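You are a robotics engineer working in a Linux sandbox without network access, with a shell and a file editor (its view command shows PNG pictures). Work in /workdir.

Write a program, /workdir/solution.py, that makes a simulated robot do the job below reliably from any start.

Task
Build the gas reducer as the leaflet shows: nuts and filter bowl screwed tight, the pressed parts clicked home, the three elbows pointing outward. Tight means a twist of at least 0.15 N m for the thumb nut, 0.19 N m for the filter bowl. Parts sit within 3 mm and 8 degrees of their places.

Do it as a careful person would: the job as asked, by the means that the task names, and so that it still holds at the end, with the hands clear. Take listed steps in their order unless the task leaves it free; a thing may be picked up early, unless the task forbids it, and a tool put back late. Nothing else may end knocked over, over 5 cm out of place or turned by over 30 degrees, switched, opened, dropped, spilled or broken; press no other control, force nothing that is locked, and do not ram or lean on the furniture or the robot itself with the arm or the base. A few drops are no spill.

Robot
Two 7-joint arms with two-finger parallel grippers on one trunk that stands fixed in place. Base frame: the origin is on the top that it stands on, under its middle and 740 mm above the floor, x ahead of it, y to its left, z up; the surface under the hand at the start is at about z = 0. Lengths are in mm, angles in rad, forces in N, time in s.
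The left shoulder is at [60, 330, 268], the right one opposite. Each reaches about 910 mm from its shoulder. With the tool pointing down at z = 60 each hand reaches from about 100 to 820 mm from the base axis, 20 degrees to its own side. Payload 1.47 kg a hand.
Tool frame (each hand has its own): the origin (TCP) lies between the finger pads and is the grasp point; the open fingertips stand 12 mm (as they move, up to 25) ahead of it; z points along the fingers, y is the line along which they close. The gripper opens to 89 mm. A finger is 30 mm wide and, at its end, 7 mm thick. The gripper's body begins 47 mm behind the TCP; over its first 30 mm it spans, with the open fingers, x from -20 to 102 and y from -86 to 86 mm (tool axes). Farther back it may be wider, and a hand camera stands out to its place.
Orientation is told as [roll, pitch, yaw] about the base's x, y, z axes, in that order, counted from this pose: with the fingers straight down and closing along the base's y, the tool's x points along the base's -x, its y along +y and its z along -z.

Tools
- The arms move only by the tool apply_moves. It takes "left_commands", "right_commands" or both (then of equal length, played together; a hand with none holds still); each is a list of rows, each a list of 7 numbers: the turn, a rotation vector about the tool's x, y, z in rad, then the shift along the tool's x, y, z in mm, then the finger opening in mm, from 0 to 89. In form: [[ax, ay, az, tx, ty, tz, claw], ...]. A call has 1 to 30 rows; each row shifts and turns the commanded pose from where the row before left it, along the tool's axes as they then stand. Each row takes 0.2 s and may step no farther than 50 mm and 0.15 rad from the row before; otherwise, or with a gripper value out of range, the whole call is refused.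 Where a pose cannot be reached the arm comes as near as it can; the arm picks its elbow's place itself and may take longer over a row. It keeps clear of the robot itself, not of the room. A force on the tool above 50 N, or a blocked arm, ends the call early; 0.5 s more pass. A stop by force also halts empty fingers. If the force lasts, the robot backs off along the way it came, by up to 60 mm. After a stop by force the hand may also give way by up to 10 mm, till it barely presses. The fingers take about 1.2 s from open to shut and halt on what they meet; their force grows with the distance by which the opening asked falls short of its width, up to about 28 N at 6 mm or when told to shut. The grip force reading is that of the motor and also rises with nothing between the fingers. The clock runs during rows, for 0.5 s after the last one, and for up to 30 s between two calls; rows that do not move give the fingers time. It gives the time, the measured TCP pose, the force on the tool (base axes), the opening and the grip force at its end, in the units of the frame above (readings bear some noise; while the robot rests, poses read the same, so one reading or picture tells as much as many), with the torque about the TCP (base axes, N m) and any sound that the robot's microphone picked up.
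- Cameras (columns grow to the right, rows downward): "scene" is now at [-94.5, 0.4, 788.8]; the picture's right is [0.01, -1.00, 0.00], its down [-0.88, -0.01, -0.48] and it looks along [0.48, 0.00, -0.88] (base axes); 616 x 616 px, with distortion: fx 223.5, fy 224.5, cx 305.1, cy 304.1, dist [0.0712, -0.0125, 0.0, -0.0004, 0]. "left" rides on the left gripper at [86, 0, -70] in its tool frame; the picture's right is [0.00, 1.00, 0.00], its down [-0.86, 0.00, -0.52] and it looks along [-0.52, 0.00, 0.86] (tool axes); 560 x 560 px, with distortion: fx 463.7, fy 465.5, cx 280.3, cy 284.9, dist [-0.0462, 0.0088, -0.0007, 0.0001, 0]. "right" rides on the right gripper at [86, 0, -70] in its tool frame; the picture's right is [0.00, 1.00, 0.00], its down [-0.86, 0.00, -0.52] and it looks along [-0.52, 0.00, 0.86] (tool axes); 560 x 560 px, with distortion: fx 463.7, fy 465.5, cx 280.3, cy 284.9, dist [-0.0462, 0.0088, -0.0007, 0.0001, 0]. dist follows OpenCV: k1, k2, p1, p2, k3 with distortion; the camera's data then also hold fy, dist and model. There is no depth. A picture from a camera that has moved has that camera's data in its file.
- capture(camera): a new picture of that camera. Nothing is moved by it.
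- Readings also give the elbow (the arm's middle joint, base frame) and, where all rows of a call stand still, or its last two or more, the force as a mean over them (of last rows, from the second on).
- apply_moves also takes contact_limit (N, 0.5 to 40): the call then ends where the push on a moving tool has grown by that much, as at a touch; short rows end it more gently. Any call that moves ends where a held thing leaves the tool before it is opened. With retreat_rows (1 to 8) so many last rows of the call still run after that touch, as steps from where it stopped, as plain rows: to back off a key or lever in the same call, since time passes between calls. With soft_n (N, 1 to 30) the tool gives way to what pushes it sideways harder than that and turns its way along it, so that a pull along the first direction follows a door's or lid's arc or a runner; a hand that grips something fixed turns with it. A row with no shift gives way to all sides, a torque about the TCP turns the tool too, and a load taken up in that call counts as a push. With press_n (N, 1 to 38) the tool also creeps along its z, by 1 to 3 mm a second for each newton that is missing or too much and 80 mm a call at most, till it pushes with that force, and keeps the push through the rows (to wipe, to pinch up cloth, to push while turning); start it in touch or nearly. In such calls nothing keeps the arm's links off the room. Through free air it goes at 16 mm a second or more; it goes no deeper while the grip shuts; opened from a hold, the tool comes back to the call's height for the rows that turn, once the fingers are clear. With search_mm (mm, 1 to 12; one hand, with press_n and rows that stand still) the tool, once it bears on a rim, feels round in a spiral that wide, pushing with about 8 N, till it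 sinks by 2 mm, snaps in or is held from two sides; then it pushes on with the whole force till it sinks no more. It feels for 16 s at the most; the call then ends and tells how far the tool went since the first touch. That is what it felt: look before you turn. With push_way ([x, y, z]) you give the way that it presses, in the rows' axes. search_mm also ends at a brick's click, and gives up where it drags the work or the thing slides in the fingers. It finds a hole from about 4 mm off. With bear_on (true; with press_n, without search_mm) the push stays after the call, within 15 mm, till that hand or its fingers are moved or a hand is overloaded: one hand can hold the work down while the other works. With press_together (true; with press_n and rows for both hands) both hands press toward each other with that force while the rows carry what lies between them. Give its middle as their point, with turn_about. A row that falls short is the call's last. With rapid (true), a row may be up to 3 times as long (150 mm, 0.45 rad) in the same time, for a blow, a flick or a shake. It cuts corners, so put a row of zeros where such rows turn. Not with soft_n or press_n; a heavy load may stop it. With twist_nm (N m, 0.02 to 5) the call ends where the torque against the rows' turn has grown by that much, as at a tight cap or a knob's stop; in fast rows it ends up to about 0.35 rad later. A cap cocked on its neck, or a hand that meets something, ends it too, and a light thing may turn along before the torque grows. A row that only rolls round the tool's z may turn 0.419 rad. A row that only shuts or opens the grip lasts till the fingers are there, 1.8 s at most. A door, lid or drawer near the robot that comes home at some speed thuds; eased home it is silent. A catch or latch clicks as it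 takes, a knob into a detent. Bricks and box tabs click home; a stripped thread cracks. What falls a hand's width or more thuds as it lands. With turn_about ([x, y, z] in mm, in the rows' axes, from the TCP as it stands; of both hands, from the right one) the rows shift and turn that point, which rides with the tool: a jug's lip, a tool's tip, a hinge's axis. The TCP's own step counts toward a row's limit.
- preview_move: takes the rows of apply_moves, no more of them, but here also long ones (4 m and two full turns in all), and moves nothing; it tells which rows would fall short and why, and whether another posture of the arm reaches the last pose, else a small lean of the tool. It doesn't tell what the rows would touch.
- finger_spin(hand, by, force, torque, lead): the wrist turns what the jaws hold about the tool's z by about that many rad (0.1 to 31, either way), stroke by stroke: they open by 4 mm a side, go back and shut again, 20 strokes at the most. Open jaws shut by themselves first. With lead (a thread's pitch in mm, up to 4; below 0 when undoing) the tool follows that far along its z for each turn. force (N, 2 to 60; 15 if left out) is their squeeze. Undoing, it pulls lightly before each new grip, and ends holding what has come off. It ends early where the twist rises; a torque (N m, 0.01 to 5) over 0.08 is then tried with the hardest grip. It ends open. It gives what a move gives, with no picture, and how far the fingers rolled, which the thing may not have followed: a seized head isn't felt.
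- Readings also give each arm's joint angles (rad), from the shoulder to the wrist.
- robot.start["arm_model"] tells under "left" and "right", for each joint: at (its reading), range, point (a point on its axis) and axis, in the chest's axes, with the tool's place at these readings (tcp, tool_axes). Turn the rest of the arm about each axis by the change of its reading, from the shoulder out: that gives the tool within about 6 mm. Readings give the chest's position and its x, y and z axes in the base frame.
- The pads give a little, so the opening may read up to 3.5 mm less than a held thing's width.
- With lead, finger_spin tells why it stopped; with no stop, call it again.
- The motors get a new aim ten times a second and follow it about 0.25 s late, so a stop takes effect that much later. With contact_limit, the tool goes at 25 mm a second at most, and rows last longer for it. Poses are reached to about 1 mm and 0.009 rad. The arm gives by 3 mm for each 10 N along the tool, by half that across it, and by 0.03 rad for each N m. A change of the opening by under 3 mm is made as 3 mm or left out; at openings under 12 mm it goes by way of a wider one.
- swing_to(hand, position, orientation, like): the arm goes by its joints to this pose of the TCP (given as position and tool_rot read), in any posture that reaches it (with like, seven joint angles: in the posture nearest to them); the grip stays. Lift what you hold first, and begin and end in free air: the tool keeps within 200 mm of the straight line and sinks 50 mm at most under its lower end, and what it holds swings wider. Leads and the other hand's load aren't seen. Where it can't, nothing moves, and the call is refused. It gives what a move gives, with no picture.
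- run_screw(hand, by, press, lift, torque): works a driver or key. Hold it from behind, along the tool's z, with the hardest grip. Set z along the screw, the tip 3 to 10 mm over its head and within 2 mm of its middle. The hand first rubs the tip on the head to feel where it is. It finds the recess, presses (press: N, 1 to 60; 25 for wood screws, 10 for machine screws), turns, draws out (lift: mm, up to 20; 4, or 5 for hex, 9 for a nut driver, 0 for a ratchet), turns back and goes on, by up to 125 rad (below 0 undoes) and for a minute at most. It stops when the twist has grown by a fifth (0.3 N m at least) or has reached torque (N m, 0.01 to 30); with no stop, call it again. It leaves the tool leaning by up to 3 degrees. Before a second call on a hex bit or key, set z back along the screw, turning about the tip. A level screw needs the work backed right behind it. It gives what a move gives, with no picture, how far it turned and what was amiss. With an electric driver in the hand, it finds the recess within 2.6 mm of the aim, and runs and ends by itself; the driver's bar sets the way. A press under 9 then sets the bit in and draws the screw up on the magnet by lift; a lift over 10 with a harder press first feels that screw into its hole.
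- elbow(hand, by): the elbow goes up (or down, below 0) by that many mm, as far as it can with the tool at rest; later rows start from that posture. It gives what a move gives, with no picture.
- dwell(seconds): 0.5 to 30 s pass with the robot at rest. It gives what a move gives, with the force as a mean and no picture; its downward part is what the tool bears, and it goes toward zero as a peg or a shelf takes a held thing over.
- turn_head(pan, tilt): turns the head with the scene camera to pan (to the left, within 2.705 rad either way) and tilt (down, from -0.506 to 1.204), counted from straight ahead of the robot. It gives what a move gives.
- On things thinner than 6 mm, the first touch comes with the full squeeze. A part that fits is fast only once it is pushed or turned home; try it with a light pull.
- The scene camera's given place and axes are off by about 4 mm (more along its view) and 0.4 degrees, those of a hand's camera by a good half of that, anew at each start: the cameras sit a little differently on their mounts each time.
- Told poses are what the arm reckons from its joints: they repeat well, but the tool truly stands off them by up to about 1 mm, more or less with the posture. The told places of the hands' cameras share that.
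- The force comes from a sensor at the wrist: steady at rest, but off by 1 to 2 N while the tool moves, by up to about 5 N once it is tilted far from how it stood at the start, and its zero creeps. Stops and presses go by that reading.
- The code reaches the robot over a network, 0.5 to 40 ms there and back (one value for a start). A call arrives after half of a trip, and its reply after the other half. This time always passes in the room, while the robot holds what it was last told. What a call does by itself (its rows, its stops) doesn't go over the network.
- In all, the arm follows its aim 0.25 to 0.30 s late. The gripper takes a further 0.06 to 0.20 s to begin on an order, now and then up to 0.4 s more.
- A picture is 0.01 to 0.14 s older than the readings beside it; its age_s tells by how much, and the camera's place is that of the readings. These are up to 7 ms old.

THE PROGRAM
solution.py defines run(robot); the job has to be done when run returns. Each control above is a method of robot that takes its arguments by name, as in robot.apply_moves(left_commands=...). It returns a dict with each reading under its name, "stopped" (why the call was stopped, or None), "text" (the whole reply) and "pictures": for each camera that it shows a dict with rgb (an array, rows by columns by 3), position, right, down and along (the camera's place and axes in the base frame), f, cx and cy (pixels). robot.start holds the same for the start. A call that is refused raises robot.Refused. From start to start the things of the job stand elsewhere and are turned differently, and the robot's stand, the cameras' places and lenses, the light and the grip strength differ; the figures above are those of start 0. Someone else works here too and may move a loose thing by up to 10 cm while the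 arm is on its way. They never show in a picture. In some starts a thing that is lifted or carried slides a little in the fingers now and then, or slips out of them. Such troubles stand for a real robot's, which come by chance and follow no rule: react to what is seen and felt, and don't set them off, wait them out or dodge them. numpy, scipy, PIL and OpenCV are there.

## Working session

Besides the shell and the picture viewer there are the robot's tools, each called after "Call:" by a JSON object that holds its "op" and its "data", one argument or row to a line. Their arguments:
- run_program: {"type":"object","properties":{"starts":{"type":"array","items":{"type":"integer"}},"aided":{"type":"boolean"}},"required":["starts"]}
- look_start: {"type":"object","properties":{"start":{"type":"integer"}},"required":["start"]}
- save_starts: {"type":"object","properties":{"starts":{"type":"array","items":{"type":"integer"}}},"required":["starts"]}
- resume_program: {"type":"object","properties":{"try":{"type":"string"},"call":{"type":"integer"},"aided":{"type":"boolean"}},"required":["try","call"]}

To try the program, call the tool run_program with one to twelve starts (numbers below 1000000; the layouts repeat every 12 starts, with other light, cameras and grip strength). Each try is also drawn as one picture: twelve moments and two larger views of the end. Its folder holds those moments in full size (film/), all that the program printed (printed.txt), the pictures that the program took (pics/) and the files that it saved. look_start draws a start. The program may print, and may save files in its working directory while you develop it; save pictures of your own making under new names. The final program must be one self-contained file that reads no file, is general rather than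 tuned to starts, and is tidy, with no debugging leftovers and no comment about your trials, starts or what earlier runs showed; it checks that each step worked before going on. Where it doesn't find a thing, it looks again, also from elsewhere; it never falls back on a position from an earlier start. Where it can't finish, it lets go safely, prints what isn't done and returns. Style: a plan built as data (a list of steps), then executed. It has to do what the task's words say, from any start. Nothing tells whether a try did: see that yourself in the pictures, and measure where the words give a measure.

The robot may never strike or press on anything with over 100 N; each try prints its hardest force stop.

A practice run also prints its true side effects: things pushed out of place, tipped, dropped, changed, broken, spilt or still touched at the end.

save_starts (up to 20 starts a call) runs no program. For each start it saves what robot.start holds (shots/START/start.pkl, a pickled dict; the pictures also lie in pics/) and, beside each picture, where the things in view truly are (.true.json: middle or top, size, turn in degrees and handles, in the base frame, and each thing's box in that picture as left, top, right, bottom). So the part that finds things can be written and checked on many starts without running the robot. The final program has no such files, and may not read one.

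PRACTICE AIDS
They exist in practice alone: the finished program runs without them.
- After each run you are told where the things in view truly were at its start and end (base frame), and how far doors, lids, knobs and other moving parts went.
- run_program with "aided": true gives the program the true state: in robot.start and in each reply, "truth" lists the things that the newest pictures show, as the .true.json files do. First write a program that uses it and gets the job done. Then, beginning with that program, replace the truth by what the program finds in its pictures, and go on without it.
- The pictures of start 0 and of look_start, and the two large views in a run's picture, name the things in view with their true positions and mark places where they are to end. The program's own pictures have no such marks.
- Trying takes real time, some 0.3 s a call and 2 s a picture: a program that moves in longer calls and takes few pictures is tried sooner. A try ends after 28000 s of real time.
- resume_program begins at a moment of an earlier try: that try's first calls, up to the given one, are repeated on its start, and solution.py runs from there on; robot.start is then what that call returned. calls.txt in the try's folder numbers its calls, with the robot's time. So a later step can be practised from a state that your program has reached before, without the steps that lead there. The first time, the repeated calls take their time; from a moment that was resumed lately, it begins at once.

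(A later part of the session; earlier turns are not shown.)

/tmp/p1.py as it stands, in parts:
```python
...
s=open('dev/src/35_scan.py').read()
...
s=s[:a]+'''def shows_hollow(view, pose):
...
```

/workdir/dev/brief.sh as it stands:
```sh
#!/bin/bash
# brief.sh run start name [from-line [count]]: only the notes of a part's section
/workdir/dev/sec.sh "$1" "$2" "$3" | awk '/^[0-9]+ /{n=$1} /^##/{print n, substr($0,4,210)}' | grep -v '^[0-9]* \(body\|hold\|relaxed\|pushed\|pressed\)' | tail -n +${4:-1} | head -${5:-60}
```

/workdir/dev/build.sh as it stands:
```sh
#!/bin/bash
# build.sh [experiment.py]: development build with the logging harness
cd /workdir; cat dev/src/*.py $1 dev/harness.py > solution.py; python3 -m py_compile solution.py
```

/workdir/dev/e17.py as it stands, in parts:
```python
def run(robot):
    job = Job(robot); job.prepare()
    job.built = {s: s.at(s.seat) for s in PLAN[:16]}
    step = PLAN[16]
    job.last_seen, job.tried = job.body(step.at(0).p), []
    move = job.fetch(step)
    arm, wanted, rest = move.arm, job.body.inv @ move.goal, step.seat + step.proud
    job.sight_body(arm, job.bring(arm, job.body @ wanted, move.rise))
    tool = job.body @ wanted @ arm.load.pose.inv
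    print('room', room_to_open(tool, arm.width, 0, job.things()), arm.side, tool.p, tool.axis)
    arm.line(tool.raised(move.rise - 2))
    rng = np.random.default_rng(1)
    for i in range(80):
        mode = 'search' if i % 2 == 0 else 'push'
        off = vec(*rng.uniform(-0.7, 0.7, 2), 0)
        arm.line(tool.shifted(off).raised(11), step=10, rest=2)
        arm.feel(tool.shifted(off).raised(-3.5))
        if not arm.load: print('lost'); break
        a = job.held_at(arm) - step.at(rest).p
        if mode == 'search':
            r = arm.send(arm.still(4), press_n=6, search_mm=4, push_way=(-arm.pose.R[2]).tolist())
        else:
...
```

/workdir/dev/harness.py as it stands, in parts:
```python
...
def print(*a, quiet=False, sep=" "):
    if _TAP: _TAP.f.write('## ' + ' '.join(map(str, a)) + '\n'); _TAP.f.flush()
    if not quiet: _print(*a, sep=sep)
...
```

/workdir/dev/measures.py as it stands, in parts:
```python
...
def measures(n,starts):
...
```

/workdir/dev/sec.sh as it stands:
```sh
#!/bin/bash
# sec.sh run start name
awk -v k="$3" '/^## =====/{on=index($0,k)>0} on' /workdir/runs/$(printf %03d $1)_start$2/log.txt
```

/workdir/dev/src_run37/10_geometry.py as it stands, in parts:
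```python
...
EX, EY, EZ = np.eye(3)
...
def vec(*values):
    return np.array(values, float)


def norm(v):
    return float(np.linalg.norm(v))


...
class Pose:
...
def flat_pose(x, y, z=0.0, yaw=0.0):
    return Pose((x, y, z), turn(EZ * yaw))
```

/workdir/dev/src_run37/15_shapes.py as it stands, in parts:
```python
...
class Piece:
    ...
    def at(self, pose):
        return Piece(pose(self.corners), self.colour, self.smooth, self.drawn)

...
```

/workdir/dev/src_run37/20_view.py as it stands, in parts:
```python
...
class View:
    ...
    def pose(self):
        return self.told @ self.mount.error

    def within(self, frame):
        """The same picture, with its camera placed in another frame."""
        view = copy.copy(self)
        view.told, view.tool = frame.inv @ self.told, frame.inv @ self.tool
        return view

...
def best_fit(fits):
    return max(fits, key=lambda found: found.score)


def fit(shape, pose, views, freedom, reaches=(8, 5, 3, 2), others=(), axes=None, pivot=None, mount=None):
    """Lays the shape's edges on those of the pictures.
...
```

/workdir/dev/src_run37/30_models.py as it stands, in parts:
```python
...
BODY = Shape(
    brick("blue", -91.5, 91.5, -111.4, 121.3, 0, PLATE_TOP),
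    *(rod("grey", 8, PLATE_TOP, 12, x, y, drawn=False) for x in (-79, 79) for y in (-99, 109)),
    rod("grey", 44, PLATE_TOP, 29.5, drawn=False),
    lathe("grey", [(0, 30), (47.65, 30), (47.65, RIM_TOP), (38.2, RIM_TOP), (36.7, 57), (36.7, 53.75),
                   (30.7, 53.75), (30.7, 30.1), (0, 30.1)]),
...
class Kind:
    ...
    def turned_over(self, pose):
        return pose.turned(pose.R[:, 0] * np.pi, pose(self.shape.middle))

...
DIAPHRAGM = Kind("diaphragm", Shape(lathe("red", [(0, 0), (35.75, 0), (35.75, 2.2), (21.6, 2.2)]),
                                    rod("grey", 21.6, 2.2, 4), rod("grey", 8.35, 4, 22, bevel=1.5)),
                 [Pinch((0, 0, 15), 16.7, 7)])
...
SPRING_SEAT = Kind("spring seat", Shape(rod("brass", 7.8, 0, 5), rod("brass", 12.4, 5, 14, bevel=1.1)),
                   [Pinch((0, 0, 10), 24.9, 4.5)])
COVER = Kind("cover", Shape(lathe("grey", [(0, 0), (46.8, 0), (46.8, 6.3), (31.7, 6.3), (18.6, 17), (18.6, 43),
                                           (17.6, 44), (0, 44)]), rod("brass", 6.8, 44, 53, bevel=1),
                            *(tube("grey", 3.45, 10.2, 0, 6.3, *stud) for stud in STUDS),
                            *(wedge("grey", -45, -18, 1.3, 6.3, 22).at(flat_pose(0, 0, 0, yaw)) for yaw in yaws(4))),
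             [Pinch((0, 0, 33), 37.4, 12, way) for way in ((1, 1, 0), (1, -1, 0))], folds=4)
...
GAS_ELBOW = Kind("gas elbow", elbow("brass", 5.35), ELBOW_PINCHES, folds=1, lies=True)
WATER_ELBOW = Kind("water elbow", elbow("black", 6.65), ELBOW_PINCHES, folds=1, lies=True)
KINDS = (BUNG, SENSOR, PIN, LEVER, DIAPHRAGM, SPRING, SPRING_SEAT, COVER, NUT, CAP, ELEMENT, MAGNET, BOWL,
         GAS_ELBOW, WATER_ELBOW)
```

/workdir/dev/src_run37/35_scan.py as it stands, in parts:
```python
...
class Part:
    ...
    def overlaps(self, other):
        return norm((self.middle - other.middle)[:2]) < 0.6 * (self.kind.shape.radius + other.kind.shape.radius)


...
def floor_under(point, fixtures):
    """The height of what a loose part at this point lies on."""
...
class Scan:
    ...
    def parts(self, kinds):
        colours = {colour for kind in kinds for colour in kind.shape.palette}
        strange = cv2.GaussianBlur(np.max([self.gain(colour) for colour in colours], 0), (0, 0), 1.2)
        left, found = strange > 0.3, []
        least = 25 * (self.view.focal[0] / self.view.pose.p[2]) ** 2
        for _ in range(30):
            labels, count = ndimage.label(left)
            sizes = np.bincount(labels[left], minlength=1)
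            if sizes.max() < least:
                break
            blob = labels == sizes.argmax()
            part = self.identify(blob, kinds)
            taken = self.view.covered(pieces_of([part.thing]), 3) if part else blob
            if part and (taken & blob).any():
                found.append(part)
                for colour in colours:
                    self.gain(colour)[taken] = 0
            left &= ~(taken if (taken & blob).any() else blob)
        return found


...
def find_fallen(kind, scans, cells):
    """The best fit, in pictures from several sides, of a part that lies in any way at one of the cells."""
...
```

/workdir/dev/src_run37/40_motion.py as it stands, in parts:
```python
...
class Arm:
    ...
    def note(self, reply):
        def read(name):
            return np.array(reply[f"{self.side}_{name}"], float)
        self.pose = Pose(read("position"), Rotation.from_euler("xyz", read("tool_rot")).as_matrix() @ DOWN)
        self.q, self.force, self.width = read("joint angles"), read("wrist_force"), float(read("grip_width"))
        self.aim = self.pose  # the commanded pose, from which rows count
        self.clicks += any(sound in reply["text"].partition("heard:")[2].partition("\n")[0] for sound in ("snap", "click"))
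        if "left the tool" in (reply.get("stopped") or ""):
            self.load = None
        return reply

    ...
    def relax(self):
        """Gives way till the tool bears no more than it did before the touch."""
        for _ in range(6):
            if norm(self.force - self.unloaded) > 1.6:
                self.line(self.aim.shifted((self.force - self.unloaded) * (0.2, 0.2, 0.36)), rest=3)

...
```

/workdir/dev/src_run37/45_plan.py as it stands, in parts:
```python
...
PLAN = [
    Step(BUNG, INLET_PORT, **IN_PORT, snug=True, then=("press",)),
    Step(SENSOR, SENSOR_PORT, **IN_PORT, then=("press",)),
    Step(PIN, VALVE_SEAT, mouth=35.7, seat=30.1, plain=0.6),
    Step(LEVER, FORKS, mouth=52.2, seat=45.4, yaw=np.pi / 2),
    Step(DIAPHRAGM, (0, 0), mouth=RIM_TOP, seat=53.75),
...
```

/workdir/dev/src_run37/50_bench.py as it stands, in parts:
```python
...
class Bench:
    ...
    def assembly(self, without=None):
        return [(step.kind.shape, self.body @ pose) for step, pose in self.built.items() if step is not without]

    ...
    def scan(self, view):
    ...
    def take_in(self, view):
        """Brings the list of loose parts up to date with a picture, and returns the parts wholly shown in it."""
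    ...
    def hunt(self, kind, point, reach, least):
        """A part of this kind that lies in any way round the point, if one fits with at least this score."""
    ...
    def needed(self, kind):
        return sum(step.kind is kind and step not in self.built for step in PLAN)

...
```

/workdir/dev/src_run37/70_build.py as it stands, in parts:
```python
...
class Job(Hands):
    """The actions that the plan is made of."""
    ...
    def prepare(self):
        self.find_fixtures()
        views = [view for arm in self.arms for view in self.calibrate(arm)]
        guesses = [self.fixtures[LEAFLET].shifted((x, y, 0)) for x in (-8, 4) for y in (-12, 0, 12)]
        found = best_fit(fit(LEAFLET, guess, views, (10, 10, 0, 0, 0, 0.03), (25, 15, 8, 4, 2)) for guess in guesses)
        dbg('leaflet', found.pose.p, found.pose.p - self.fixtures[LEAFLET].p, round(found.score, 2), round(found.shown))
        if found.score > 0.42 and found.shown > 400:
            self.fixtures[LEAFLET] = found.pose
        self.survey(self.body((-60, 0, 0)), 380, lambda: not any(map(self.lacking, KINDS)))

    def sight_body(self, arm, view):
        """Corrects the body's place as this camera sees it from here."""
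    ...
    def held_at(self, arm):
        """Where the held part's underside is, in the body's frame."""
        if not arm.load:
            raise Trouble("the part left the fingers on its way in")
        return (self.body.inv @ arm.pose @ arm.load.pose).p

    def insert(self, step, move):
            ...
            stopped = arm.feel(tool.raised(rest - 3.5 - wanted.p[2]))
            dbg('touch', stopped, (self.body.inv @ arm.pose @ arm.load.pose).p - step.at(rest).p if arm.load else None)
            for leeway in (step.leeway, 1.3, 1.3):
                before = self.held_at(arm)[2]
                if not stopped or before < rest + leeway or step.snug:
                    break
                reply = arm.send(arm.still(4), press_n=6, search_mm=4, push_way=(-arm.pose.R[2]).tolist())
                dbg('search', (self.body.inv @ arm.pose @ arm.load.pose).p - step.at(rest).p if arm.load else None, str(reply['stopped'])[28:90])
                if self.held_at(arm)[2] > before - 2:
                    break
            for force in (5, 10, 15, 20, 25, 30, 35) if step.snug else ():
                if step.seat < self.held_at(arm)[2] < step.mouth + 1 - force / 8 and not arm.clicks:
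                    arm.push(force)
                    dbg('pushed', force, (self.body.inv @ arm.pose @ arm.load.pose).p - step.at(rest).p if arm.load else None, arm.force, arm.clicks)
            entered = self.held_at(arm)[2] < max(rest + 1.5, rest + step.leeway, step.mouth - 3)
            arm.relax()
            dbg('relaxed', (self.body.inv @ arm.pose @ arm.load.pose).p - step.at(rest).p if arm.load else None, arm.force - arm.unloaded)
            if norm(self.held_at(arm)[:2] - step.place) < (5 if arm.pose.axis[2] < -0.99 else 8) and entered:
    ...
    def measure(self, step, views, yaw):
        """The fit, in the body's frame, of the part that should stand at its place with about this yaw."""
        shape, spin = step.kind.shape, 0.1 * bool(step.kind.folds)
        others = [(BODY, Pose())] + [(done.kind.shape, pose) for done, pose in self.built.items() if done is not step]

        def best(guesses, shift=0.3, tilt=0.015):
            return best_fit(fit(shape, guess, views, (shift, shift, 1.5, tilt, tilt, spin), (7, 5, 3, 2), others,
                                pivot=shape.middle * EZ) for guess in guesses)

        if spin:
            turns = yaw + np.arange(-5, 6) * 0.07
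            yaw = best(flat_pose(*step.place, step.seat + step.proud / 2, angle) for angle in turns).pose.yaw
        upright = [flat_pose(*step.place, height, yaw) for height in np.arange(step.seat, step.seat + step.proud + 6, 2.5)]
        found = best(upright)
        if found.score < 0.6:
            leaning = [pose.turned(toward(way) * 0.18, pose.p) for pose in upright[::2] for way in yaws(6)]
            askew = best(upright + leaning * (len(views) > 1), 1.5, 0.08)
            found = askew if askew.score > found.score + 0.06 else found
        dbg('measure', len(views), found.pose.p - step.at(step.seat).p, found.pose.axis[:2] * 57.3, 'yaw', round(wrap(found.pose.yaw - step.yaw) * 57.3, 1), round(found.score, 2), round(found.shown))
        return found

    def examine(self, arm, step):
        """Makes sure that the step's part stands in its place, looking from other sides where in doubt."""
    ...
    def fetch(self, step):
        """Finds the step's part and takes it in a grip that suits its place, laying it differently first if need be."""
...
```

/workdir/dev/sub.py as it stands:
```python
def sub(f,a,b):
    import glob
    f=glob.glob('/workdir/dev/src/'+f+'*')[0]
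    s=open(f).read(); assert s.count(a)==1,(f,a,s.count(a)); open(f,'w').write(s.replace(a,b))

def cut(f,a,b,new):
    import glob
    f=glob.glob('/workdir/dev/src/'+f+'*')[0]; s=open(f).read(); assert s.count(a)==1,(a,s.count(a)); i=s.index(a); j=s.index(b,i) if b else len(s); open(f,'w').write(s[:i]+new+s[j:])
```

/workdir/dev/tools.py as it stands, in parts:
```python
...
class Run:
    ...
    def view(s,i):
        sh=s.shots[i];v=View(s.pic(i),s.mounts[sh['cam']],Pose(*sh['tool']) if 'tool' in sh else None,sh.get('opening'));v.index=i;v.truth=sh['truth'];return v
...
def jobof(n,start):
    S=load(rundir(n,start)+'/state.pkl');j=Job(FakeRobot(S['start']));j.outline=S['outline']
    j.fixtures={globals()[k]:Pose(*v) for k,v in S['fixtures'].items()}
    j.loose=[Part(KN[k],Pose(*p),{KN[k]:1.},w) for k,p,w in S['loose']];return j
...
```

```bash
cd /workdir; cat dev/src/50_bench.py
```

```text
# ---------------------------------------------------------------- looking round

class Bench:
    """Both arms, and what their cameras have found on the table."""

    def __init__(self, robot):
        self.robot = robot
        self.arms = [Arm(robot, side) for side in ("left", "right")]
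        self.busy = list(self.arms)
        self.trunk = [(HEAD_POLE, Pose())] + [(FOOT_ZONE, Pose(arm.chain.foot)) for arm in self.arms]
        self.outline = None
        self.fixtures = {}
        self.loose = []
        self.built = {}  # step: the pose of its part on the body
        self.tried = []  # the (arm, tool pose) pairs already used for the step in work
        self.upset = set()  # the kinds of which a part may have fallen or been knocked over

    @property
    def body(self):
        return self.fixtures[BODY]

    def assembly(self, without=None):
        return [(step.kind.shape, self.body @ pose) for step, pose in self.built.items() if step is not without]

    def things(self, without=None):
        return [*self.trunk, *self.fixtures.items(), *self.assembly(without),
                *(part.thing for part in self.loose if part is not without)]

    def withdraw(self, arm):
        """Lifts the hand, and what it holds, till there is room round it."""
        outline, things = arm.outline(), self.things()
        for rise in range(0, 121, 10):
            balls = placed(outline, arm.aim.raised(rise))
            if lowest(balls) > TRAVEL_HEIGHT - 3 and clearance(balls, things) > 8:
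                break
        if rise:
            arm.rise(rise, rest=2)

    def park(self, arm):
        """Brings the arm to its own side with the elbow up, backing out of a tight place first where it has to."""
        self.withdraw(arm)
        for radius, bearing, height in ((430, 0.75, 330), (380, 0.6, 300), (480, 1.0, 280)) * 2:
            home, things = arm.chain.from_polar((radius, bearing * arm.sign, height, 0, 0, np.pi)), self.things()
            path = arm.route(home, things)
            if path:
                arm.travel(path, rest=0)
            if arm.pose.p[2] > SWING_HEIGHT and (arm.drift > 0.8 or not path):
                arm.swing(home)
            if norm(arm.pose.p - home.p) < 15:
                self.busy = [other for other in self.busy if other is not arm]
                return
            arm.send(arm.rows(arm.way_back(things) or arm.way_out(things)) + arm.still(2), contact_limit=8)
        raise Trouble(f"the {arm.side} arm finds no way to its side")

    def use(self, arm):
        for other in self.busy:
            if other is not arm:
                self.park(other)
        self.busy = [arm]

    def go(self, arm, goal, then=()):
        self.use(arm)
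        path = arm.route(goal, self.things(), then, tries=2)
        if path:
            self.tried.append((arm, goal))
            arm.travel(path)
        return bool(path)

    def staleness(self, arm, pose):
        """A price for doing once more what has been tried already."""
        return sum(6 * np.exp(-(norm(pose.p - old.p) / 50) ** 2 - (norm(pose.R - old.R) / 1.3) ** 2)
                   for other, old in self.tried if other is arm)

    def effort(self, arm, pose):
        """A rough price for bringing this arm to the pose."""
        radius = norm((pose((0, 0, -190)) - arm.chain.foot)[:2])
        roll = arm.chain.polar(pose)[5] - np.pi
        return (max(0, 290 - radius, radius - 540) / 100) ** 2 + (roll / 2.4) ** 4 + sum(arm.chain.crowding([pose])) / 15

    def watch(self, point, distance, tilts=(0.0, 0.3, -0.3), along=None, arms=None, without=None):
        """A picture of the point from the handiest viewpoint, if possible looking along the given heading."""
        things = self.things(without)
        options = []
        for arm, yaw, (rank, tilt) in itertools.product(arms or self.arms, yaws(16), enumerate(tilts)):
            goal = viewpoint(point, distance, yaw, tilt)
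            price = self.effort(arm, goal) + self.staleness(arm, goal) + rank
            price += (arm not in self.busy) * 0.8 + abs(wrap(yaw - arm.pose.yaw)) / 6
            if along:
                price += 3 * min(abs(wrap(yaw - wanted)) for wanted in along)
            options.append((price, arm, goal))
        for _, arm, goal in sorted(options, key=first):
            balls = placed(hand_balls(89), goal)
            if lowest(balls) < TRAVEL_HEIGHT or clearance(balls, things) < 12 or not arm.chain.reaches(goal, things):
                continue
            if any(shape.hides(pose.inv(goal(LENS_PLACE)), pose.inv([point]))[0] for shape, pose in things):
                continue
            arm.claw = 89.0
            if self.go(arm, goal):
                return arm.look()
        return None

    def links(self, view):
        return [link for arm in self.arms for link in arm.links(with_hand=arm.mount is not view.mount)]

    def find_fixtures(self):
        """Finds the table, the body, the leaflet and the parts plate with the head's camera."""
        for arm in self.busy:
            self.park(arm)
        for pan in (None, 0.0, 0.5, -0.5):
            if pan is not None:
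                self.robot.turn_head(pan=pan, tilt=1.0)
            view = View(self.robot.capture(camera="scene")["pictures"]["scene"], Mount())
            self.outline, self.fixtures = table_outline(view), {}
            for shape, rows in ((BODY, (220, 420)), (LEAFLET, (480, 660)), (BLOCK, (220, 420))):
                if self.outline is not None:
                    scan = Scan(view, self.outline, self.things() + self.links(view))
                    found = scan.locate(shape, [vec(x, y, shape.half[2]) for x in rows for y in range(-500, 501, 200)])
                    dbg('fixture', found.pose.p, round(found.pose.yaw, 2), round(found.score, 2))
                    if found.score > 0.45:
                        self.fixtures[shape] = found.pose
            if len(self.fixtures) == 3:
                return
        if BODY not in self.fixtures or LEAFLET not in self.fixtures:
            raise Trouble("the reducer's body and its leaflet are not both in sight")

    def calibrate(self, arm):
        """Learns how the hand's camera sits, and where the body is, from pictures of it; returns these."""
        ahead = heading(self.body.p - arm.chain.foot) + np.pi
        views = [self.watch(self.body((0, 0, RIM_TOP)), distance, tilts, [ahead + roll], [arm])
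                 for distance, roll, tilts in ((200, 1.6, (0, 0.2)), (300, 0, (LENS_TILT, 0.3, 0)),
                                               (200, -1.6, (-0.2, 0, 0.2)))]
        views = sorted(filter(None, views), key=lambda view: view.pose.p[2])
        if len(views) < 2:
            raise Trouble(f"the {arm.side} camera cannot be brought over the body")
        turns = [turn(EZ * yaw) @ self.body.R for yaw in np.linspace(-0.1, 0.1, 9)]
        scan = Scan(views[-1], self.outline, self.trunk)
        pose = max(scan.placings(BODY, turns, self.body(BODY.middle), 40), key=first)[1]
        pose = fit(BODY, pose, views[-1:], (10, 10, 0, 0, 0, 0.05), (10, 6, 3)).pose
        for reaches in ((12, 8, 5, 3, 2, 2), (24, 18, 12, 8, 5, 3, 2, 2)):
            arm.mount.error = Pose()
            found = fit(BODY, pose, views, (5, 5, 0.4, 0, 0, 0.03), reaches, mount=arm.mount)
            dbg('calibrate', arm.side, found.pose.p, round(found.score, 2), arm.mount.error.p)
            if found.score > 0.55:
                shift = (found.pose.p - self.body.p) * (1, 1, 0)
                self.fixtures = {shape: pose.shifted(shift) for shape, pose in self.fixtures.items()}
                self.fixtures[BODY] = found.pose
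                return views
        raise Trouble(f"the body does not show clearly to the {arm.side} camera")

    def scan(self, view):
        if BLOCK in self.fixtures and view.sees(self.fixtures[BLOCK](BLOCK.corners)).mean() > 0.6:
            found = fit(BLOCK, self.fixtures[BLOCK], [view], (5, 5, 0, 0, 0, 0.03), (12, 6, 3))
            if found.score > 0.5:
                self.fixtures[BLOCK] = found.pose
        screens = [(HEAD_POLE, Pose()), *self.links(view), (LEAFLET, self.fixtures[LEAFLET])]
        stands = [(shape, pose) for shape, pose in self.fixtures.items() if shape is not LEAFLET]
        return Scan(view, self.outline, screens, stands + self.assembly())

    def take_in(self, view):
        """Brings the list of loose parts up to date with a picture, and returns the parts wholly shown in it."""
        scan = self.scan(view)
        fresh = [part for part in scan.parts(list(filter(self.needed, KINDS)))
                 if not self.behind_leaflet(part.middle[None])[0]]
        whole = [part for part in fresh if part.whole]
        self.loose = whole + [part for part in self.loose if not any(map(part.overlaps, whole))
                              and not scan.shows(part.pose(part.kind.shape.balls[:, :3])).all()]
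        self.loose += [part for part in fresh if not any(map(part.overlaps, self.loose))]
        dbg('seen', *(f'{p.kind.name}{p.middle[:2].round()}{p.pose.axis[2]:.0f}{"" if p.whole else "?"}' for p in fresh))
        return [part for part in fresh if part in self.loose]

    def behind_leaflet(self, points):
        x, y, _ = self.fixtures[LEAFLET].inv(points).T
        return (x > -5) & (np.abs(y) < 225)

    def survey(self, near, reach, enough, looks=18):
        """Looks the table over from above, from near a point outward, until enough() or all of it is seen."""
        corner, a, _, b = self.outline
        u, v = (np.linspace(0.03, 0.97, int(norm(side - corner) / 20)) for side in (a, b))
        cells = (corner + u[:, None, None] * (a - corner) + v[:, None] * (b - corner)).reshape(-1, 2)
        cells = np.c_[cells, np.full(len(cells), 15.0)]
        ranges = np.array([np.linalg.norm(cells - pose.p, axis=1) for _, pose in self.trunk])
        cells = cells[(ranges.min(0) > 95) & (ranges[1:].min(0) < 760) & (cells[:, 0] > 0) & ~self.behind_leaflet(cells)
                      & (np.linalg.norm(cells - self.body.p, axis=1) > 90)]
        nearness, unseen = 1 / (1 + (np.linalg.norm(cells - near, axis=1) / reach) ** 4), np.ones(len(cells))
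        close = np.linalg.norm(cells[::3, None, :2] - cells[:, :2], axis=2) < 190
        for _ in range(looks):
            if enough() or (close @ unseen).max() < 8:
                return
            weights = nearness * unseen ** 2
            handy = 1 + 2.0 * (cells[::3, 1] * self.busy[0].sign > -60 if self.busy else 0)
            around = close[np.argmax(close @ weights * handy)]
            target = cells[np.linalg.norm(cells - np.average(cells[around], 0, weights[around]), axis=1).argmin()]
            view = self.watch(target, 400, (LENS_TILT, 0.3, 0.0))
            unseen[around] *= 0.4
            if view:
                self.take_in(view)
                unseen[self.scan(view).shows(cells, margin=22)] = 0

    def inspect(self, part):
        """Looks at a part closely; returns the picture and what shows in it."""
        lengthwise = [heading(part.pose.axis), heading(-part.pose.axis)] if abs(part.pose.axis[2]) < 0.5 else None
        for distance in (205, 270):
            view = self.watch(part.middle, distance, along=None if part.kind.folds else lengthwise, without=part)
            if view:
                self.loose = [other for other in self.loose if other is not part]
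                return view, self.take_in(view)
        return None, []

    def hunt(self, kind, point, reach, least):
        """A part of this kind that lies in any way round the point, if one fits with at least this score."""
        views = (self.watch(point + 45 * EZ, 200, (0.2, 0, 0.4), [yaw]) for yaw in yaws(4))
        scans = [self.scan(view) for view in views if view]
        if len(scans) < 2:
            return None
        views, fixtures, fits = [scan.view for scan in scans], scans[0].fixtures, []
        cells = perches(kind.shape, fixtures, point, reach)
        for other in self.loose:
            in_question = norm(other.middle - point) < 20
            if other.kind is kind and in_question:
                fits.append(refit(kind, other.pose, views, (8, 5, 3, 2), fixtures, rocking=0.03))
            elif other.whole and not in_question and not floor_under(other.middle, fixtures):
                cells = cells[np.linalg.norm(cells - other.middle, axis=1) > other.kind.shape.radius]
        found = best_fit([*fits, find_fallen(kind, scans, cells)])
        if found.score < least:
            return None
        part = Part(kind, settled(kind, found, views, fixtures), whole=False)
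        part.view = max(scans, key=lambda scan: scan.worth(*part.thing, scan.marks)).view
        self.loose = [part] + [other for other in self.loose if not part.overlaps(other)]
        return part

    def hunt_on(self, kind, stands, least):
        """The same on top of and beside the body or the parts plate."""
        parts = (self.hunt(kind, self.fixtures[stand](2 * stand.half * EZ), stand.radius + 10, least) for stand in stands)
        return next(filter(None, parts), None)

    def needed(self, kind):
        return sum(step.kind is kind and step not in self.built for step in PLAN)

    def at_hand(self, kind):
        return sum(part.kind is kind and part.whole and not floor_under(part.middle, self.fixtures.items())
                   for part in self.loose)

    def lacking(self, kind):
        return self.at_hand(kind) < self.needed(kind)

    def find(self, kind, near):
        """A part of this kind on the table, freshly seen from close by. One that has fallen may look like another."""
        tried, upset = [], kind in self.upset

        def suspects():
            parts = [part for part in self.loose
                     if (part.odds.get(kind, 0) > 0.6 or upset and self.at_hand(part.kind) > self.needed(part.kind))
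                     and sum(norm(part.middle - spot) < 15 for spot in tried) < 1 + (part.kind is kind)]
            return sorted(parts, key=lambda part: (-part.odds.get(kind, 0), not part.whole, norm(part.middle - near)))

        for _ in range(8):
            self.survey(near, 130, suspects)
            if not suspects():
                break
            suspect = suspects()[0]
            near = suspect.middle
            tried.append(near)
            view, parts = self.inspect(suspect)
            close = [part for part in parts if norm(part.middle - near) < 25]
            found = next((part for part in close if part.kind is kind), None)
            if found:
                found.view = view
            if upset and close:
                found = self.hunt(kind, (found or close[0]).middle, 20, 0.5 if found else 0.62) or found
            if found:
                return found
        return None

    def seek(self, kind, near):
        """A loose part of this kind. One that was lost near the point comes first, as it may lie in the way."""
        stands, close = [stand for stand in (BODY, BLOCK) if stand in self.fixtures], []
        if kind in self.upset:
            self.loose = [part for part in self.loose if part.odds]
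            self.survey(near, 130, lambda: not self.lacking(kind), looks=2)
            close = [stand for stand in stands if self.lacking(kind)
                     and (np.abs(self.fixtures[stand].inv(near)) < stand.half + 130).all()]
        part = self.hunt_on(kind, close, 0.58) or self.find(kind, near) or self.hunt_on(kind, stands, 0.42)
        if not part:
            raise Trouble(f"no {kind.name} is to be seen")
        return part
```

```bash
cd /workdir; cat dev/remeasure.py; sed -n 60,100p dev/tools.py; ls runs/037_start84/pics | wc -l; ls runs/034_start72/pics 2>/dev/null | wc -l
```

```text
exec(open('/workdir/dev/tools.py').read()); exec(open('/workdir/dev/measures.py').read())
def dbg(*a): print('   ',*a)
n=int(sys.argv[1]); M=measures(n,list(map(int,sys.argv[2].split(',')))); names=sys.argv[3:]; R={}; views=[]
for m in M:
    st=PLAN[m['k']]
    if not any(x in st.kind.name for x in names): continue
    r=R.get(m['start']) or Run(n,m['start']); R={m['start']:r}
    v=r.view(m['shot']).within(m['body']); views=views[:m['nv']-1]+[v]
    j=Job.__new__(Job); j.built={d:d.at(d.seat) for d in PLAN[:m['k']]}
    print(m['start'],m['k'],m['shot'],m['after'],m['off'],m['yaw'],m['score'],end=' | ');t=time.time()
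    f=j.measure(st,views,st.yaw+m['yaw']/57.3)
    if not st.admits(f.pose): print('      NOT ADMITTED')
print(time.time()-t)
    im=(255*(im/255.)**.8).astype(np.uint8)
    for k,(sh,po) in enumerate([] if raw else things):
        i=v.contour(sh,po,[t for j,t in enumerate(things) if j!=k]+list(others))
        for u in ((v.project(po(sh.points[i]))-o+.5)*z-.5).round().astype(int):
            if 0<=u[0]<im.shape[1] and 0<=u[1]<im.shape[0]: im[u[1]:u[1]+1+(z>1),u[0]:u[0]+1+(z>1)]=[(0,255,0),(255,0,255),(255,255,0)][k%3]
    if v.tool: im=np.ascontiguousarray(im[::-1,::-1])
    cv2.putText(im,label,(3,14),0,.45,(0,0,0),3);cv2.putText(im,label,(3,14),0,.45,(0,255,255),1)
    return im
def vortho(r,i,*a,**k):
    m=r.mounts[r.shots[i]['cam']];d=r.pic(i);return ortho(d,*a,corr=m.error,**k)
def fitparams(make,par,groups,free,reaches=(4,3,2,2),prior=.02):
    """groups: list of (views,pose,others). Fits the named shape parameters."""
    global spread
    par=dict(par);sp=spread
    for reach in reaches:
        log=[]
        def rec(a,b,s):
            p,o,l=sp(a,b,s);log.append((o,((p-a[o])*(b-a)[o]).sum(1)/((b-a)[o]**2).sum(1),l));return p,o,l
        spread=rec;sh=make(**par)
        D=[]
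        for k in free:
            it=iter(log)
            def rep(a,b,s):
                o,t,l=next(it);return a[o]+(b-a)[o]*t[:,None],o,l
            spread=rep;D.append((make(**{**par,k:par[k]+.01}).points-sh.points)/.01)
        spread=sp;Js=[];rs=[];ws=[]
        for views,pose,others in groups:
            for v in views:
                i=v.contour(sh,pose,others);m=v.match(sh,pose,i,reach);r=m.misses(pose,Pose());P=m.points;J=[]
                for d in D: m.points=P+d[i]*.01;J.append((m.misses(pose,Pose())-r)/.01)
                Js.append(np.array(J).T);rs.append(r);ws.append(m.trust*m.lengths)
        J=np.vstack(Js);r=np.concatenate(rs);w0=np.concatenate(ws);left=r
        for _ in range(4):
            w=w0/(1+(left/(.35*reach))**2)**2;st=-np.linalg.solve((J.T*w)@J+np.eye(len(free))*prior*100,(J.T*w)@r);left=r+J@st
        for k,s in zip(free,st): par[k]=round(par[k]+float(s),2)
    return par
def cal0(r):
    B,M=load('/workdir/dev/cal0z.pkl')
    for h in M: r.mounts[h].error=Pose(*M[h][:2])
    return r
KN={k.name:k for k in list(globals().values()) if isinstance(k,Kind)};KN['reducer cover']=COVER
470
0
```

```bash
cd /workdir; cat dev/measures.py; cat > dev/overs.py <<'E'
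exec(open('/workdir/dev/tools.py').read()); exec(open('/workdir/dev/measures.py').read())
def dbg(*a): pass
n=int(sys.argv[1]); M=measures(n,list(map(int,sys.argv[2].split(',')))); R={}; views=[]; out={}
for m in M:
    st=PLAN[m['k']]
    if st.kind.reversible or st.kind in (COVER,DIAPHRAGM,GAS_ELBOW,WATER_ELBOW): continue
    r=R.get(m['start']) or Run(n,m['start']); R={m['start']:r}
    v=r.view(m['shot']).within(m['body']); views=views[:m['nv']-1]+[v]
    j=Job.__new__(Job); j.built={d:d.at(d.seat) for d in PLAN[:m['k']]}; j.upset=set()
    f=j.measure(st,views,st.yaw+m['yaw']/57.3)
    others=[(BODY,Pose())]+[(d.kind.shape,p) for d,p in j.built.items()]; sh=st.kind.shape
    ov=best_fit(fit(sh,st.kind.turned_over(flat_pose(*st.place,h,f.pose.yaw)),views,(1.5,1.5,1.5,.015,.015,0),(7,5,3,2),others,pivot=sh.middle*EZ) for h in np.arange(st.seat,st.seat+st.proud+6,2.5))
    out.setdefault(st.kind.name,[]).append(f"{f.score:.2f}/{ov.score:.2f}"+(f"[{m['start']} {(ov.pose(sh.middle)-st.at(st.seat)(sh.middle)).round(1)}]" if ov.score>f.score else ''))
for k,v in out.items(): print(k,*v)
E
(python3 dev/overs.py 37 84,85,86,87,88,89 > /tmp/o1 2>&1 & python3 dev/overs.py 37 90,91,92,93,94,95 > /tmp/o2 2>&1; wait); cat /tmp/o1 /tmp/o2
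```

```text
"""Collects the examine pictures of a run: (start, step index, shot, body pose, logged measure)."""
import re
def measures(n,starts):
    out=[]
    for s in starts:
        L=open(rundir(n,s)+'/log.txt').read().split('\n'); k=-1; name=None; failed=False; shot=None; body=None; last=None
        for l in L:
            if l.startswith('## ====='):
                nm=l[9:]
                if not (nm==name and failed): k+=1
                name=nm; failed=False; last='set'
            elif name and l.startswith('## '+name+':') and 'over its place' not in l: failed=True
            elif 'capture' in l and '-> #' in l: shot=int(l.split('-> #')[1].split()[0])
            elif l.startswith('## body'):
                v=list(map(float,re.findall(r'-?\d+\.?\d*(?:e[-+]\d+)?',l)))
                if v[4]>.35 and v[5]>400: body=flat_pose(*v[:4])
            elif l.startswith('## pressed'): last='press'
            elif l.startswith('## spun'): last='screw'
            elif l.startswith('## measure'):
                v=list(map(float,re.findall(r'-?\d+\.?\d*(?:e[-+]\d+)?',l)))
                out.append(dict(start=s,k=k,shot=shot,body=body,nv=int(v[0]),off=v[1:4],yaw=v[6],score=v[7],after=last)); 
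                if last=='set': last='point'
    return out
inlet bung 0.79/0.45 0.72/0.29 0.72/0.32 0.76/0.35 0.74/0.34 0.74/0.38 0.81/0.30 0.86/0.42 0.78/0.30
temperature sensor 0.78/0.41 0.70/0.52 0.74/0.35 0.70/0.40 0.79/0.37 0.68/0.43 0.80/0.43 0.78/0.47 0.81/0.43 0.69/0.49 0.80/0.43 0.75/0.48
valve pin 0.66/0.65 0.76/0.68 0.90/0.78 0.75/0.69 0.83/0.76 0.70/0.73[89 [-0.4 -0.1 -0.3]]
valve lever 0.78/0.84[84 [0.  0.2 0. ]] 0.79/0.82[85 [ 0.9 -0.5 -1. ]] 0.72/0.84[86 [-0.6  0.  -1.1]] 0.88/0.86 0.72/0.59 0.79/0.85[89 [ 0.3 -0.2 -0.3]]
spring seat 0.73/0.50 0.79/0.44 0.85/0.53 0.82/0.52 0.65/0.55 0.63/0.74[89 [ 1.  -1.5  4.7]]
thumb nut 0.90/0.52 0.82/0.45 0.78/0.50 0.78/0.49 0.89/0.51 0.84/0.49 0.80/0.51 0.78/0.50 0.86/0.48 0.87/0.51 0.87/0.51 0.84/0.51 0.82/0.52 0.86/0.51 0.91/0.50 0.90/0.48 0.91/0.51 0.89/0.55 0.89/0.51 0.90/0.50 0.91/0.51 0.83/0.49 0.91/0.51 0.84/0.52 0.91/0.49 0.90/0.49 0.87/0.52 0.86/0.50 0.71/0.45 0.75/0.40 0.78/0.45 0.77/0.44 0.83/0.50 0.81/0.51 0.93/0.52 0.87/0.49 0.91/0.51 0.80/0.51 0.90/0.49 0.85/0.51 0.77/0.50 0.76/0.51 0.88/0.51 0.84/0.52 0.80/0.53 0.85/0.51 0.87/0.56 0.90/0.50 0.88/0.52
adjuster cap 0.72/0.61 0.74/0.62 0.79/0.63 0.85/0.64 0.81/0.64 0.77/0.63 0.70/0.62 0.70/0.62 0.87/0.66 0.85/0.64
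filter bowl 0.88/0.47 0.81/0.64 0.82/0.59 0.86/0.63 0.86/0.59 0.82/0.66 0.95/0.47 0.87/0.66 0.84/0.61 0.84/0.67
inlet bung 0.90/0.38 0.83/0.36 0.69/0.37 0.79/0.32 0.82/0.31 0.78/0.29 0.75/0.46 0.80/0.38 0.80/0.31 0.78/0.35
temperature sensor 0.82/0.40 0.73/0.50 0.70/0.38 0.62/0.43 0.78/0.42 0.78/0.46 0.76/0.45 0.78/0.44 0.78/0.42 0.79/0.57 0.69/0.37 0.70/0.42
valve pin 0.75/0.65 0.77/0.70 0.82/0.72 0.82/0.71 0.74/0.72 0.63/0.67[95 [ 0.7 -1.1  1.9]]
valve lever 0.80/0.66 0.66/0.71[90 [ 1.1 -0.8 -0.9]] 0.80/0.81[91 [ 0.4 -0.4 -1. ]] 0.82/0.73 0.78/0.78[93 [-0.5 -0.4 -1. ]] 0.75/0.51 0.82/0.74
spring seat 0.84/0.56 0.83/0.52 0.77/0.53 0.89/0.59 0.84/0.48 0.76/0.49
thumb nut 0.88/0.50 0.88/0.50 0.92/0.51 0.92/0.51 0.86/0.55 0.88/0.52 0.90/0.50 0.90/0.54 0.86/0.49 0.80/0.51 0.89/0.53 0.86/0.50 0.74/0.43 0.82/0.47 0.85/0.50 0.78/0.46 0.88/0.48 0.83/0.50 0.89/0.49 0.87/0.52 0.92/0.50 0.87/0.50 0.85/0.54 0.91/0.52 0.85/0.51 0.89/0.50 0.87/0.53 0.89/0.52 0.86/0.48 0.87/0.52 0.88/0.51 0.90/0.53 0.80/0.49 0.86/0.50 0.86/0.52 0.81/0.53 0.87/0.60 0.90/0.56 0.90/0.54 0.88/0.55 0.90/0.52 0.82/0.46 0.83/0.50 0.76/0.51 0.86/0.50 0.83/0.48 0.91/0.49 0.89/0.50
adjuster cap 0.80/0.65 0.82/0.66 0.79/0.66 0.78/0.65 0.81/0.66 0.83/0.64 0.86/0.66 0.75/0.63 0.76/0.61 0.76/0.64 0.78/0.63
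filter bowl 0.88/0.65 0.85/0.39 0.85/0.59 0.88/0.63 0.83/0.59 0.84/0.67 0.86/0.60 0.85/0.65 0.84/0.60 0.82/0.67 0.84/0.56 0.86/0.64
```

```bash
cd /workdir; python3 - <<'E'
exec(open('dev/sub.py').read())
sub('70','''            found = askew if askew.score > found.score + 0.06 else found
''','''            found = askew if askew.score > found.score + 0.06 else found
        if step.kind in self.upset and not (spin or step.kind.reversible):
            over = best(map(step.kind.turned_over, upright), 1.5)
            found = over if over.score > found.score + 0.08 else found
''')
sub('40','''        if "left the tool" in (reply.get("stopped") or ""):
''','''        self.overloaded = "passed its limit" in (reply.get("stopped") or "")
        if "left the tool" in (reply.get("stopped") or ""):
''')
sub('40','''            if norm(self.force - self.unloaded) > 1.6:
''','''            if norm(self.force - self.unloaded) > 1.6 and not self.overloaded:
''')
sub('70','''                if self.held_at(arm)[2] > before - 2:
''','''                if self.held_at(arm)[2] > before - 2 or arm.overloaded:
''')
sub('50','''    def scan(self, view):
''','''    def scan(self, view, also=()):
''')
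sub('50','''stands + self.assembly())''','''[*stands, *self.assembly(), *also])''')
sub('50','''        scans = [self.scan(view) for view in views if view]
''','''        broad = [other for other in self.loose if other.kind in (COVER, DIAPHRAGM) and other.kind is not kind]
        scans = [self.scan(view, [other.thing for other in broad if other.whole]) for view in views if view]
''')
sub('50','''            elif other.whole and not in_question and not floor_under(other.middle, fixtures):
''','''            elif other.whole and not (in_question or other in broad or floor_under(other.middle, fixtures)):
''')
sub('50','''        self.loose = [part] + [other for other in self.loose if not part.overlaps(other)]
''','''        self.loose = [part] + [other for other in self.loose if other in broad or not part.overlaps(other)]
''')
E
sed -n 100,130p dev/tools.py
python3 - <<'E'
exec(open('/workdir/dev/tools.py').read())
def dbg(*a): print('   ',*a)
R=Run(37,89); j=jobof(R)
j.built={s:s.at(s.seat) for s in PLAN[:6]}
j.loose=[p for p in j.loose if j.needed(p.kind) and p.kind is not SPRING_SEAT]
j.links=lambda v:[]
print(j.take_in(R.view(310)) and 0)
it=iter([311,312,313,314]); j.watch=lambda *a,**k:R.view(next(it))
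t=time.time(); p=j.hunt(SPRING_SEAT,vec(338,471,7),20,0.5); print(p.middle,p.pose.axis,time.time()-t)
E
```

```text
KN={k.name:k for k in list(globals().values()) if isinstance(k,Kind)};KN['reducer cover']=COVER
def truths(r):
    T=[]
    for sh in r.shots:
        for t in sh['truth'] or []:
            if not any(t['name']==u['name'] and norm(np.subtract(t['centre'],u['centre']))<5 for u in T): T.append(t)
    return T
class FakeRobot:
    class Refused(Exception): pass
    def __init__(s,start): s.start=start
def jobof(n,start):
    S=load(rundir(n,start)+'/state.pkl');j=Job(FakeRobot(S['start']));j.outline=S['outline']
    j.fixtures={globals()[k]:Pose(*v) for k,v in S['fixtures'].items()}
    j.loose=[Part(KN[k],Pose(*p),{KN[k]:1.},w) for k,p,w in S['loose']];return j
def near(r,xy,lo=0,hi=9999,n=4,name=None):
    c=[]
    for i,sh in enumerate(r.shots):
        if 'tool' in sh and lo<=i<=hi:
            T=Pose(*sh['tool']); d=np.subtract(xy,T(LENS_PLACE))
            if angle_between(d,T.R@LENS_WAY)<0.4: c.append((round(norm(d)),i))
    return sorted(c)[:n]
def after(run,st,text,k=0):
    import re
    L=open(rundir(run,st)+'/log.txt').read().split(text)[k+1]
    return int(re.search(r'-> #(\d+)',L).group(1))Traceback (most recent call last):
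  File "<stdin>", line 3, in <module>
TypeError: jobof() missing 1 required positional argument: 'start'
```

```bash
cd /workdir; python3 - <<'E'
exec(open('/workdir/dev/tools.py').read())
def dbg(*a): print('   ',*a)
R=Run(37,89); j=jobof(37,89)
j.built={s:s.at(s.seat) for s in PLAN[:6]}
j.loose=[p for p in j.loose if j.needed(p.kind) and p.kind is not SPRING_SEAT]
j.links=lambda v:[]
print(j.take_in(R.view(310)) and 0)
it=iter([311,312,313,314]); j.watch=lambda *a,**k:R.view(next(it))
t=time.time(); p=j.hunt(SPRING_SEAT,vec(338,471,7),20,0.5); print(p.middle,p.pose.axis,time.time()-t)
E
dev/brief.sh 37 89 "spring seat" 1 75 | cut -c1-170
```

```text
    seen cover[357. 420.]1 spring seat[338. 471.]1
0
    fallen [340. 468.  20.] [337.97 467.62  14.14] [ 0.    0.05 -1.  ] 0.79 0.22 0.82
    settled 0.79 0.78
[338.02 467.57  14.14] [ 0.  0. -1.] 4.385453462600708
 ===== spring seat
292 seen spring seat[140. 498.]1
294 move left yaw -1.83 tilt -0.45 open 38.9 to [345. 101.  83.] yaw -2.61 tries 1 price 6.2 effort 0.1 sprawl 0.03 0.01
296 there [-0.59  0.18  0.  ] 0.76 0.9
299 there [0.   0.55 0.  ] 0.71 0.61
299 between [138.97 497.57   6.58] up [-0. -0.  1.] off [-0.05 -0.53  0.07]
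300 width 0.1
303 spring seat: the spring seat slipped out of the fingers
303 ===== spring seat
306 seen cover[357. 421.]1 filter element[415. 291.]1 ring magnet[296. 281.]1
309 seen cover[356. 420.]1 filter bowl[475. 426.]-0 filter element[413. 290.]1 ring magnet[295. 280.]1 thumb nut[340. 472.]0 thumb nut[186.  72.]1?
314 seen gas elbow[ 367. -198.]0? thumb nut[ 357. -295.]1 ring magnet[ 438. -187.]1
328 fallen [ 360. -292.   12.] [ 358.23 -296.74    6.19] [-0.03 -0.02  1.  ] 0.42 0.222 0.36
331 seen water elbow[ 439. -185.]0 thumb nut[ 514. -201.]1
344 fallen [ 516. -196.   12.] [ 515.58 -203.5     9.74] [-0.91 -0.04  0.41] 0.44 0.173 0.46
344 fallen [ 508. -208.    8.] [ 512.11 -203.28   10.06] [-0.89  0.05  0.45] 0.39 0.177 0.46
347 seen thumb nut[185.  72.]1 water elbow[138. -42.]0
362 fallen [188.  76.  12.] [183.82  74.81   9.43] [-0.89 -0.04  0.45] 0.38 0.178 0.52
365 seen water elbow[ 435. -184.]0? thumb nut[435. -70.]1 gas elbow[ 367. -199.]0?
381 fallen [432. -68.   8.] [437.73 -71.66   9.53] [-0.92 -0.    0.4 ] 0.39 0.172 0.47
386 seen cover[357. 420.]1? gas elbow[467. 423.]0? ring magnet[295. 281.]1
389 seen cover[357. 421.]1 filter bowl[476. 427.]-0 filter element[414. 291.]1 ring magnet[295. 280.]1
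392 seen cover[357. 422.]1? ring magnet[295. 281.]1
395 seen cover[358. 420.]1? filter bowl[476. 426.]-0?
398 seen cover[356. 420.]1? filter element[413. 290.]1 thumb nut[436. -69.]1 thumb nut[187.  72.]1 ring magnet[294. 280.]1
401 seen cover[358. 421.]1? filter bowl[477. 427.]-0
404 seen cover[356. 420.]1? filter bowl[475. 426.]-0? filter element[414. 290.]1 ring magnet[295. 279.]1
407 seen cover[354. 423.]1? filter element[413. 291.]1 ring magnet[295. 280.]1
419 fallen [416. 288.   8.] [414.85 290.94  13.82] [-0.79 -0.04 -0.61] 0.36 0.197 0.38
422 seen cover[357. 421.]1 filter bowl[476. 427.]-0 filter element[414. 291.]1 ring magnet[295. 280.]1 thumb nut[339. 472.]1
425 seen cover[357. 420.]1? filter bowl[476. 426.]-0 filter element[415. 290.]1
428 seen cover[356. 420.]1? filter element[413. 291.]1 thumb nut[187.  72.]1 ring magnet[294. 280.]1 spring seat[337. 469.]1
431 seen cover[357. 421.]1? gas elbow[470. 433.]0? thumb nut[335. 472.]1
448 seen cover[357. 421.]1 filter bowl[476. 426.]-0 filter element[415. 291.]1
451 seen cover[358. 420.]1? filter bowl[476. 425.]-0
457 seen cover[357. 420.]1 filter element[413. 290.]1 thumb nut[185.  73.]1 ring magnet[294. 280.]1 spring seat[339. 469.]1 thumb nut[461. 426.]-1?
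462 seen filter bowl[332. 451.]-0?
465 seen cover[358. 420.]1? filter bowl[477. 425.]-0?
468 seen cover[356. 419.]1 filter bowl[475. 425.]-0 filter element[414. 290.]1 ring magnet[295. 279.]1 thumb nut[338. 472.]0
471 seen gas elbow[ 368. -197.]0 water elbow[139. -41.]0 thumb nut[435. -70.]1 thumb nut[185.  73.]1 adjuster cap[ 147. -164.]1 water elbow[ 441. -174.]0?
475 seen water elbow[142. -41.]0? thumb nut[186.  73.]1
479 seen cover[357. 419.]1? filter bowl[475. 425.]-0
483 seen gas elbow[340. 481.]0?
487 seen gas elbow[ 368. -198.]0 water elbow[ 440. -184.]0 thumb nut[ 359. -294.]1 thumb nut[ 515. -200.]1 thumb nut[436. -71.]1
490 seen
493 seen cover[357. 420.]1? filter bowl[475. 426.]-0 filter element[414. 290.]1 ring magnet[295. 279.]1
496 seen thumb nut[186.  73.]1?
501 seen gas elbow[ 368. -198.]0 water elbow[ 440. -184.]0? thumb nut[ 357. -295.]1
504 seen water elbow[ 440. -184.]0? thumb nut[ 515. -201.]1
508 seen water elbow[139. -41.]0 adjuster cap[ 146. -164.]1
512 seen gas elbow[ 367. -198.]0? water elbow[ 439. -184.]0 thumb nut[436. -71.]1 thumb nut[ 357. -294.]1 thumb nut[ 514. -201.]1
529 fallen [196.  76.  12.] [188.92  72.38   8.66] [-0.83 -0.01  0.56] 0.52 0.14 0.57
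529 settled 0.52 0.5
533 move right yaw -1.28 tilt -0.45 open 38.9 to [345. 101.  83.] yaw -1.27 tries 1 price 6.9 effort 0.0 sprawl 0.41 0.42
535 there [-2.33 -0.48  0.  ] 0.26 0.31
535 spring seat: the spring seat is no longer where it was
535 ===== spring seat
538 seen water elbow[138. -41.]0 adjuster cap[ 145. -164.]1 ring magnet[294. 279.]1 thumb nut[185.  72.]1 filter element[313. 393.]0?
541 seen gas elbow[ 367. -198.]0 water elbow[139. -41.]0 water elbow[ 439. -185.]0 thumb nut[186.  73.]1 thumb nut[ 357. -295.]1 adjuster cap[ 146. -164.]1 thumb nut[435.
559 fallen [196.  72.  12.] [188.03  75.21  10.02] [-0.96  0.02  0.3 ] 0.58 0.142 0.56
562 seen cover[358. 419.]1? filter element[413. 290.]1
575 fallen [416. 292.   8.] [413.91 289.2   10.36] [-0.77 -0.07  0.63] 0.41 0.195 0.41
575 fallen [404. 284.  12.] [407.81 290.5   10.83] [-0.87  0.06  0.49] 0.4 0.18 0.38
578 seen thumb nut[185.  72.]1 water elbow[132. -45.]0?
596 fallen [188.  76.  12.] [187.17  74.12   9.38] [-0.91  0.03  0.41] 0.44 0.173 0.52
599 seen gas elbow[ 367. -199.]0? thumb nut[ 357. -295.]1
614 fallen [ 360. -296.    8.] [ 359.4  -292.94    9.8 ] [-0.92 -0.02  0.39] 0.38 0.175 0.52
620 seen water elbow[ 451. -180.]0? thumb nut[435. -71.]1 thumb nut[ 378. -195.]1?
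636 fallen [440. -72.   8.] [437.23 -70.95   7.63] [ 0.13 -0.13 -0.98] 0.4 0.218 0.33
639 seen water elbow[ 440. -185.]0 thumb nut[ 514. -201.]1 thumb nut[435. -72.]1?
651 fallen [ 516. -204.    8.] [ 516.67 -200.21    6.62] [-0.03 -0.17  0.99] 0.4 0.22 0.33
655 seen cover[357. 421.]1 filter bowl[476. 427.]-0? spring seat[339. 469.]1
669 no move 0
669 no move 0
669 no move 0
```

```bash
cd /workdir; python3 - <<'E'
exec(open('dev/sub.py').read())
sub('50','''        views, fixtures, fits = [scan.view for scan in scans], scans[0].fixtures, []
''','''        views, fixtures, fits, known = [scan.view for scan in scans], scans[0].fixtures, [], []
''')
sub('50','''other.kind.shape.radius]
        found = best_fit([*fits, find_fallen(kind, scans, cells)])
        if found.score < least:
''','''other.kind.shape.radius]
                known.append(other.middle)
        found = best_fit([*fits, find_fallen(kind, scans, cells)])
        if found.score < least or any(norm(found.pose(kind.shape.middle) - middle) < 8 for middle in known):
''')
sub('50','''        self.loose = []
''','''        self.loose = []
        self.laid_out = []  # the loose parts as they were first found
''')
sub('50','''        def suspects():
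''','''        def rank(part):
            old = part.kind is not kind and any(other.kind is part.kind and other.overlaps(part) for other in self.laid_out)
            return upset and old, -part.odds.get(kind, 0), not part.whole, norm(part.middle - near)

        def suspects():
''')
sub('50','''sorted(parts, key=lambda part: (-part.odds.get(kind, 0), not part.whole, norm(part.middle - near)))''','''sorted(parts, key=rank)''')
sub('70','''lambda: not any(map(self.lacking, KINDS)))
''','''lambda: not any(map(self.lacking, KINDS)))
        self.laid_out = list(self.loose)
''')
s=open('dev/e17.py').read()
s=s.replace("    move = job.fetch(step)\n","    eff = job.effort\n    job.effort = lambda arm, pose: eff(arm, pose) + 30 * (arm.side == 'left')\n    move = job.fetch(step)\n").replace("mode = 'search' if i % 2 == 0 else 'push'","mode = 'search'").replace('range(80)','range(30)')
open('dev/e17.py','w').write(s)
E
dev/build.sh dev/e17.py
```

```text
(no output)
```

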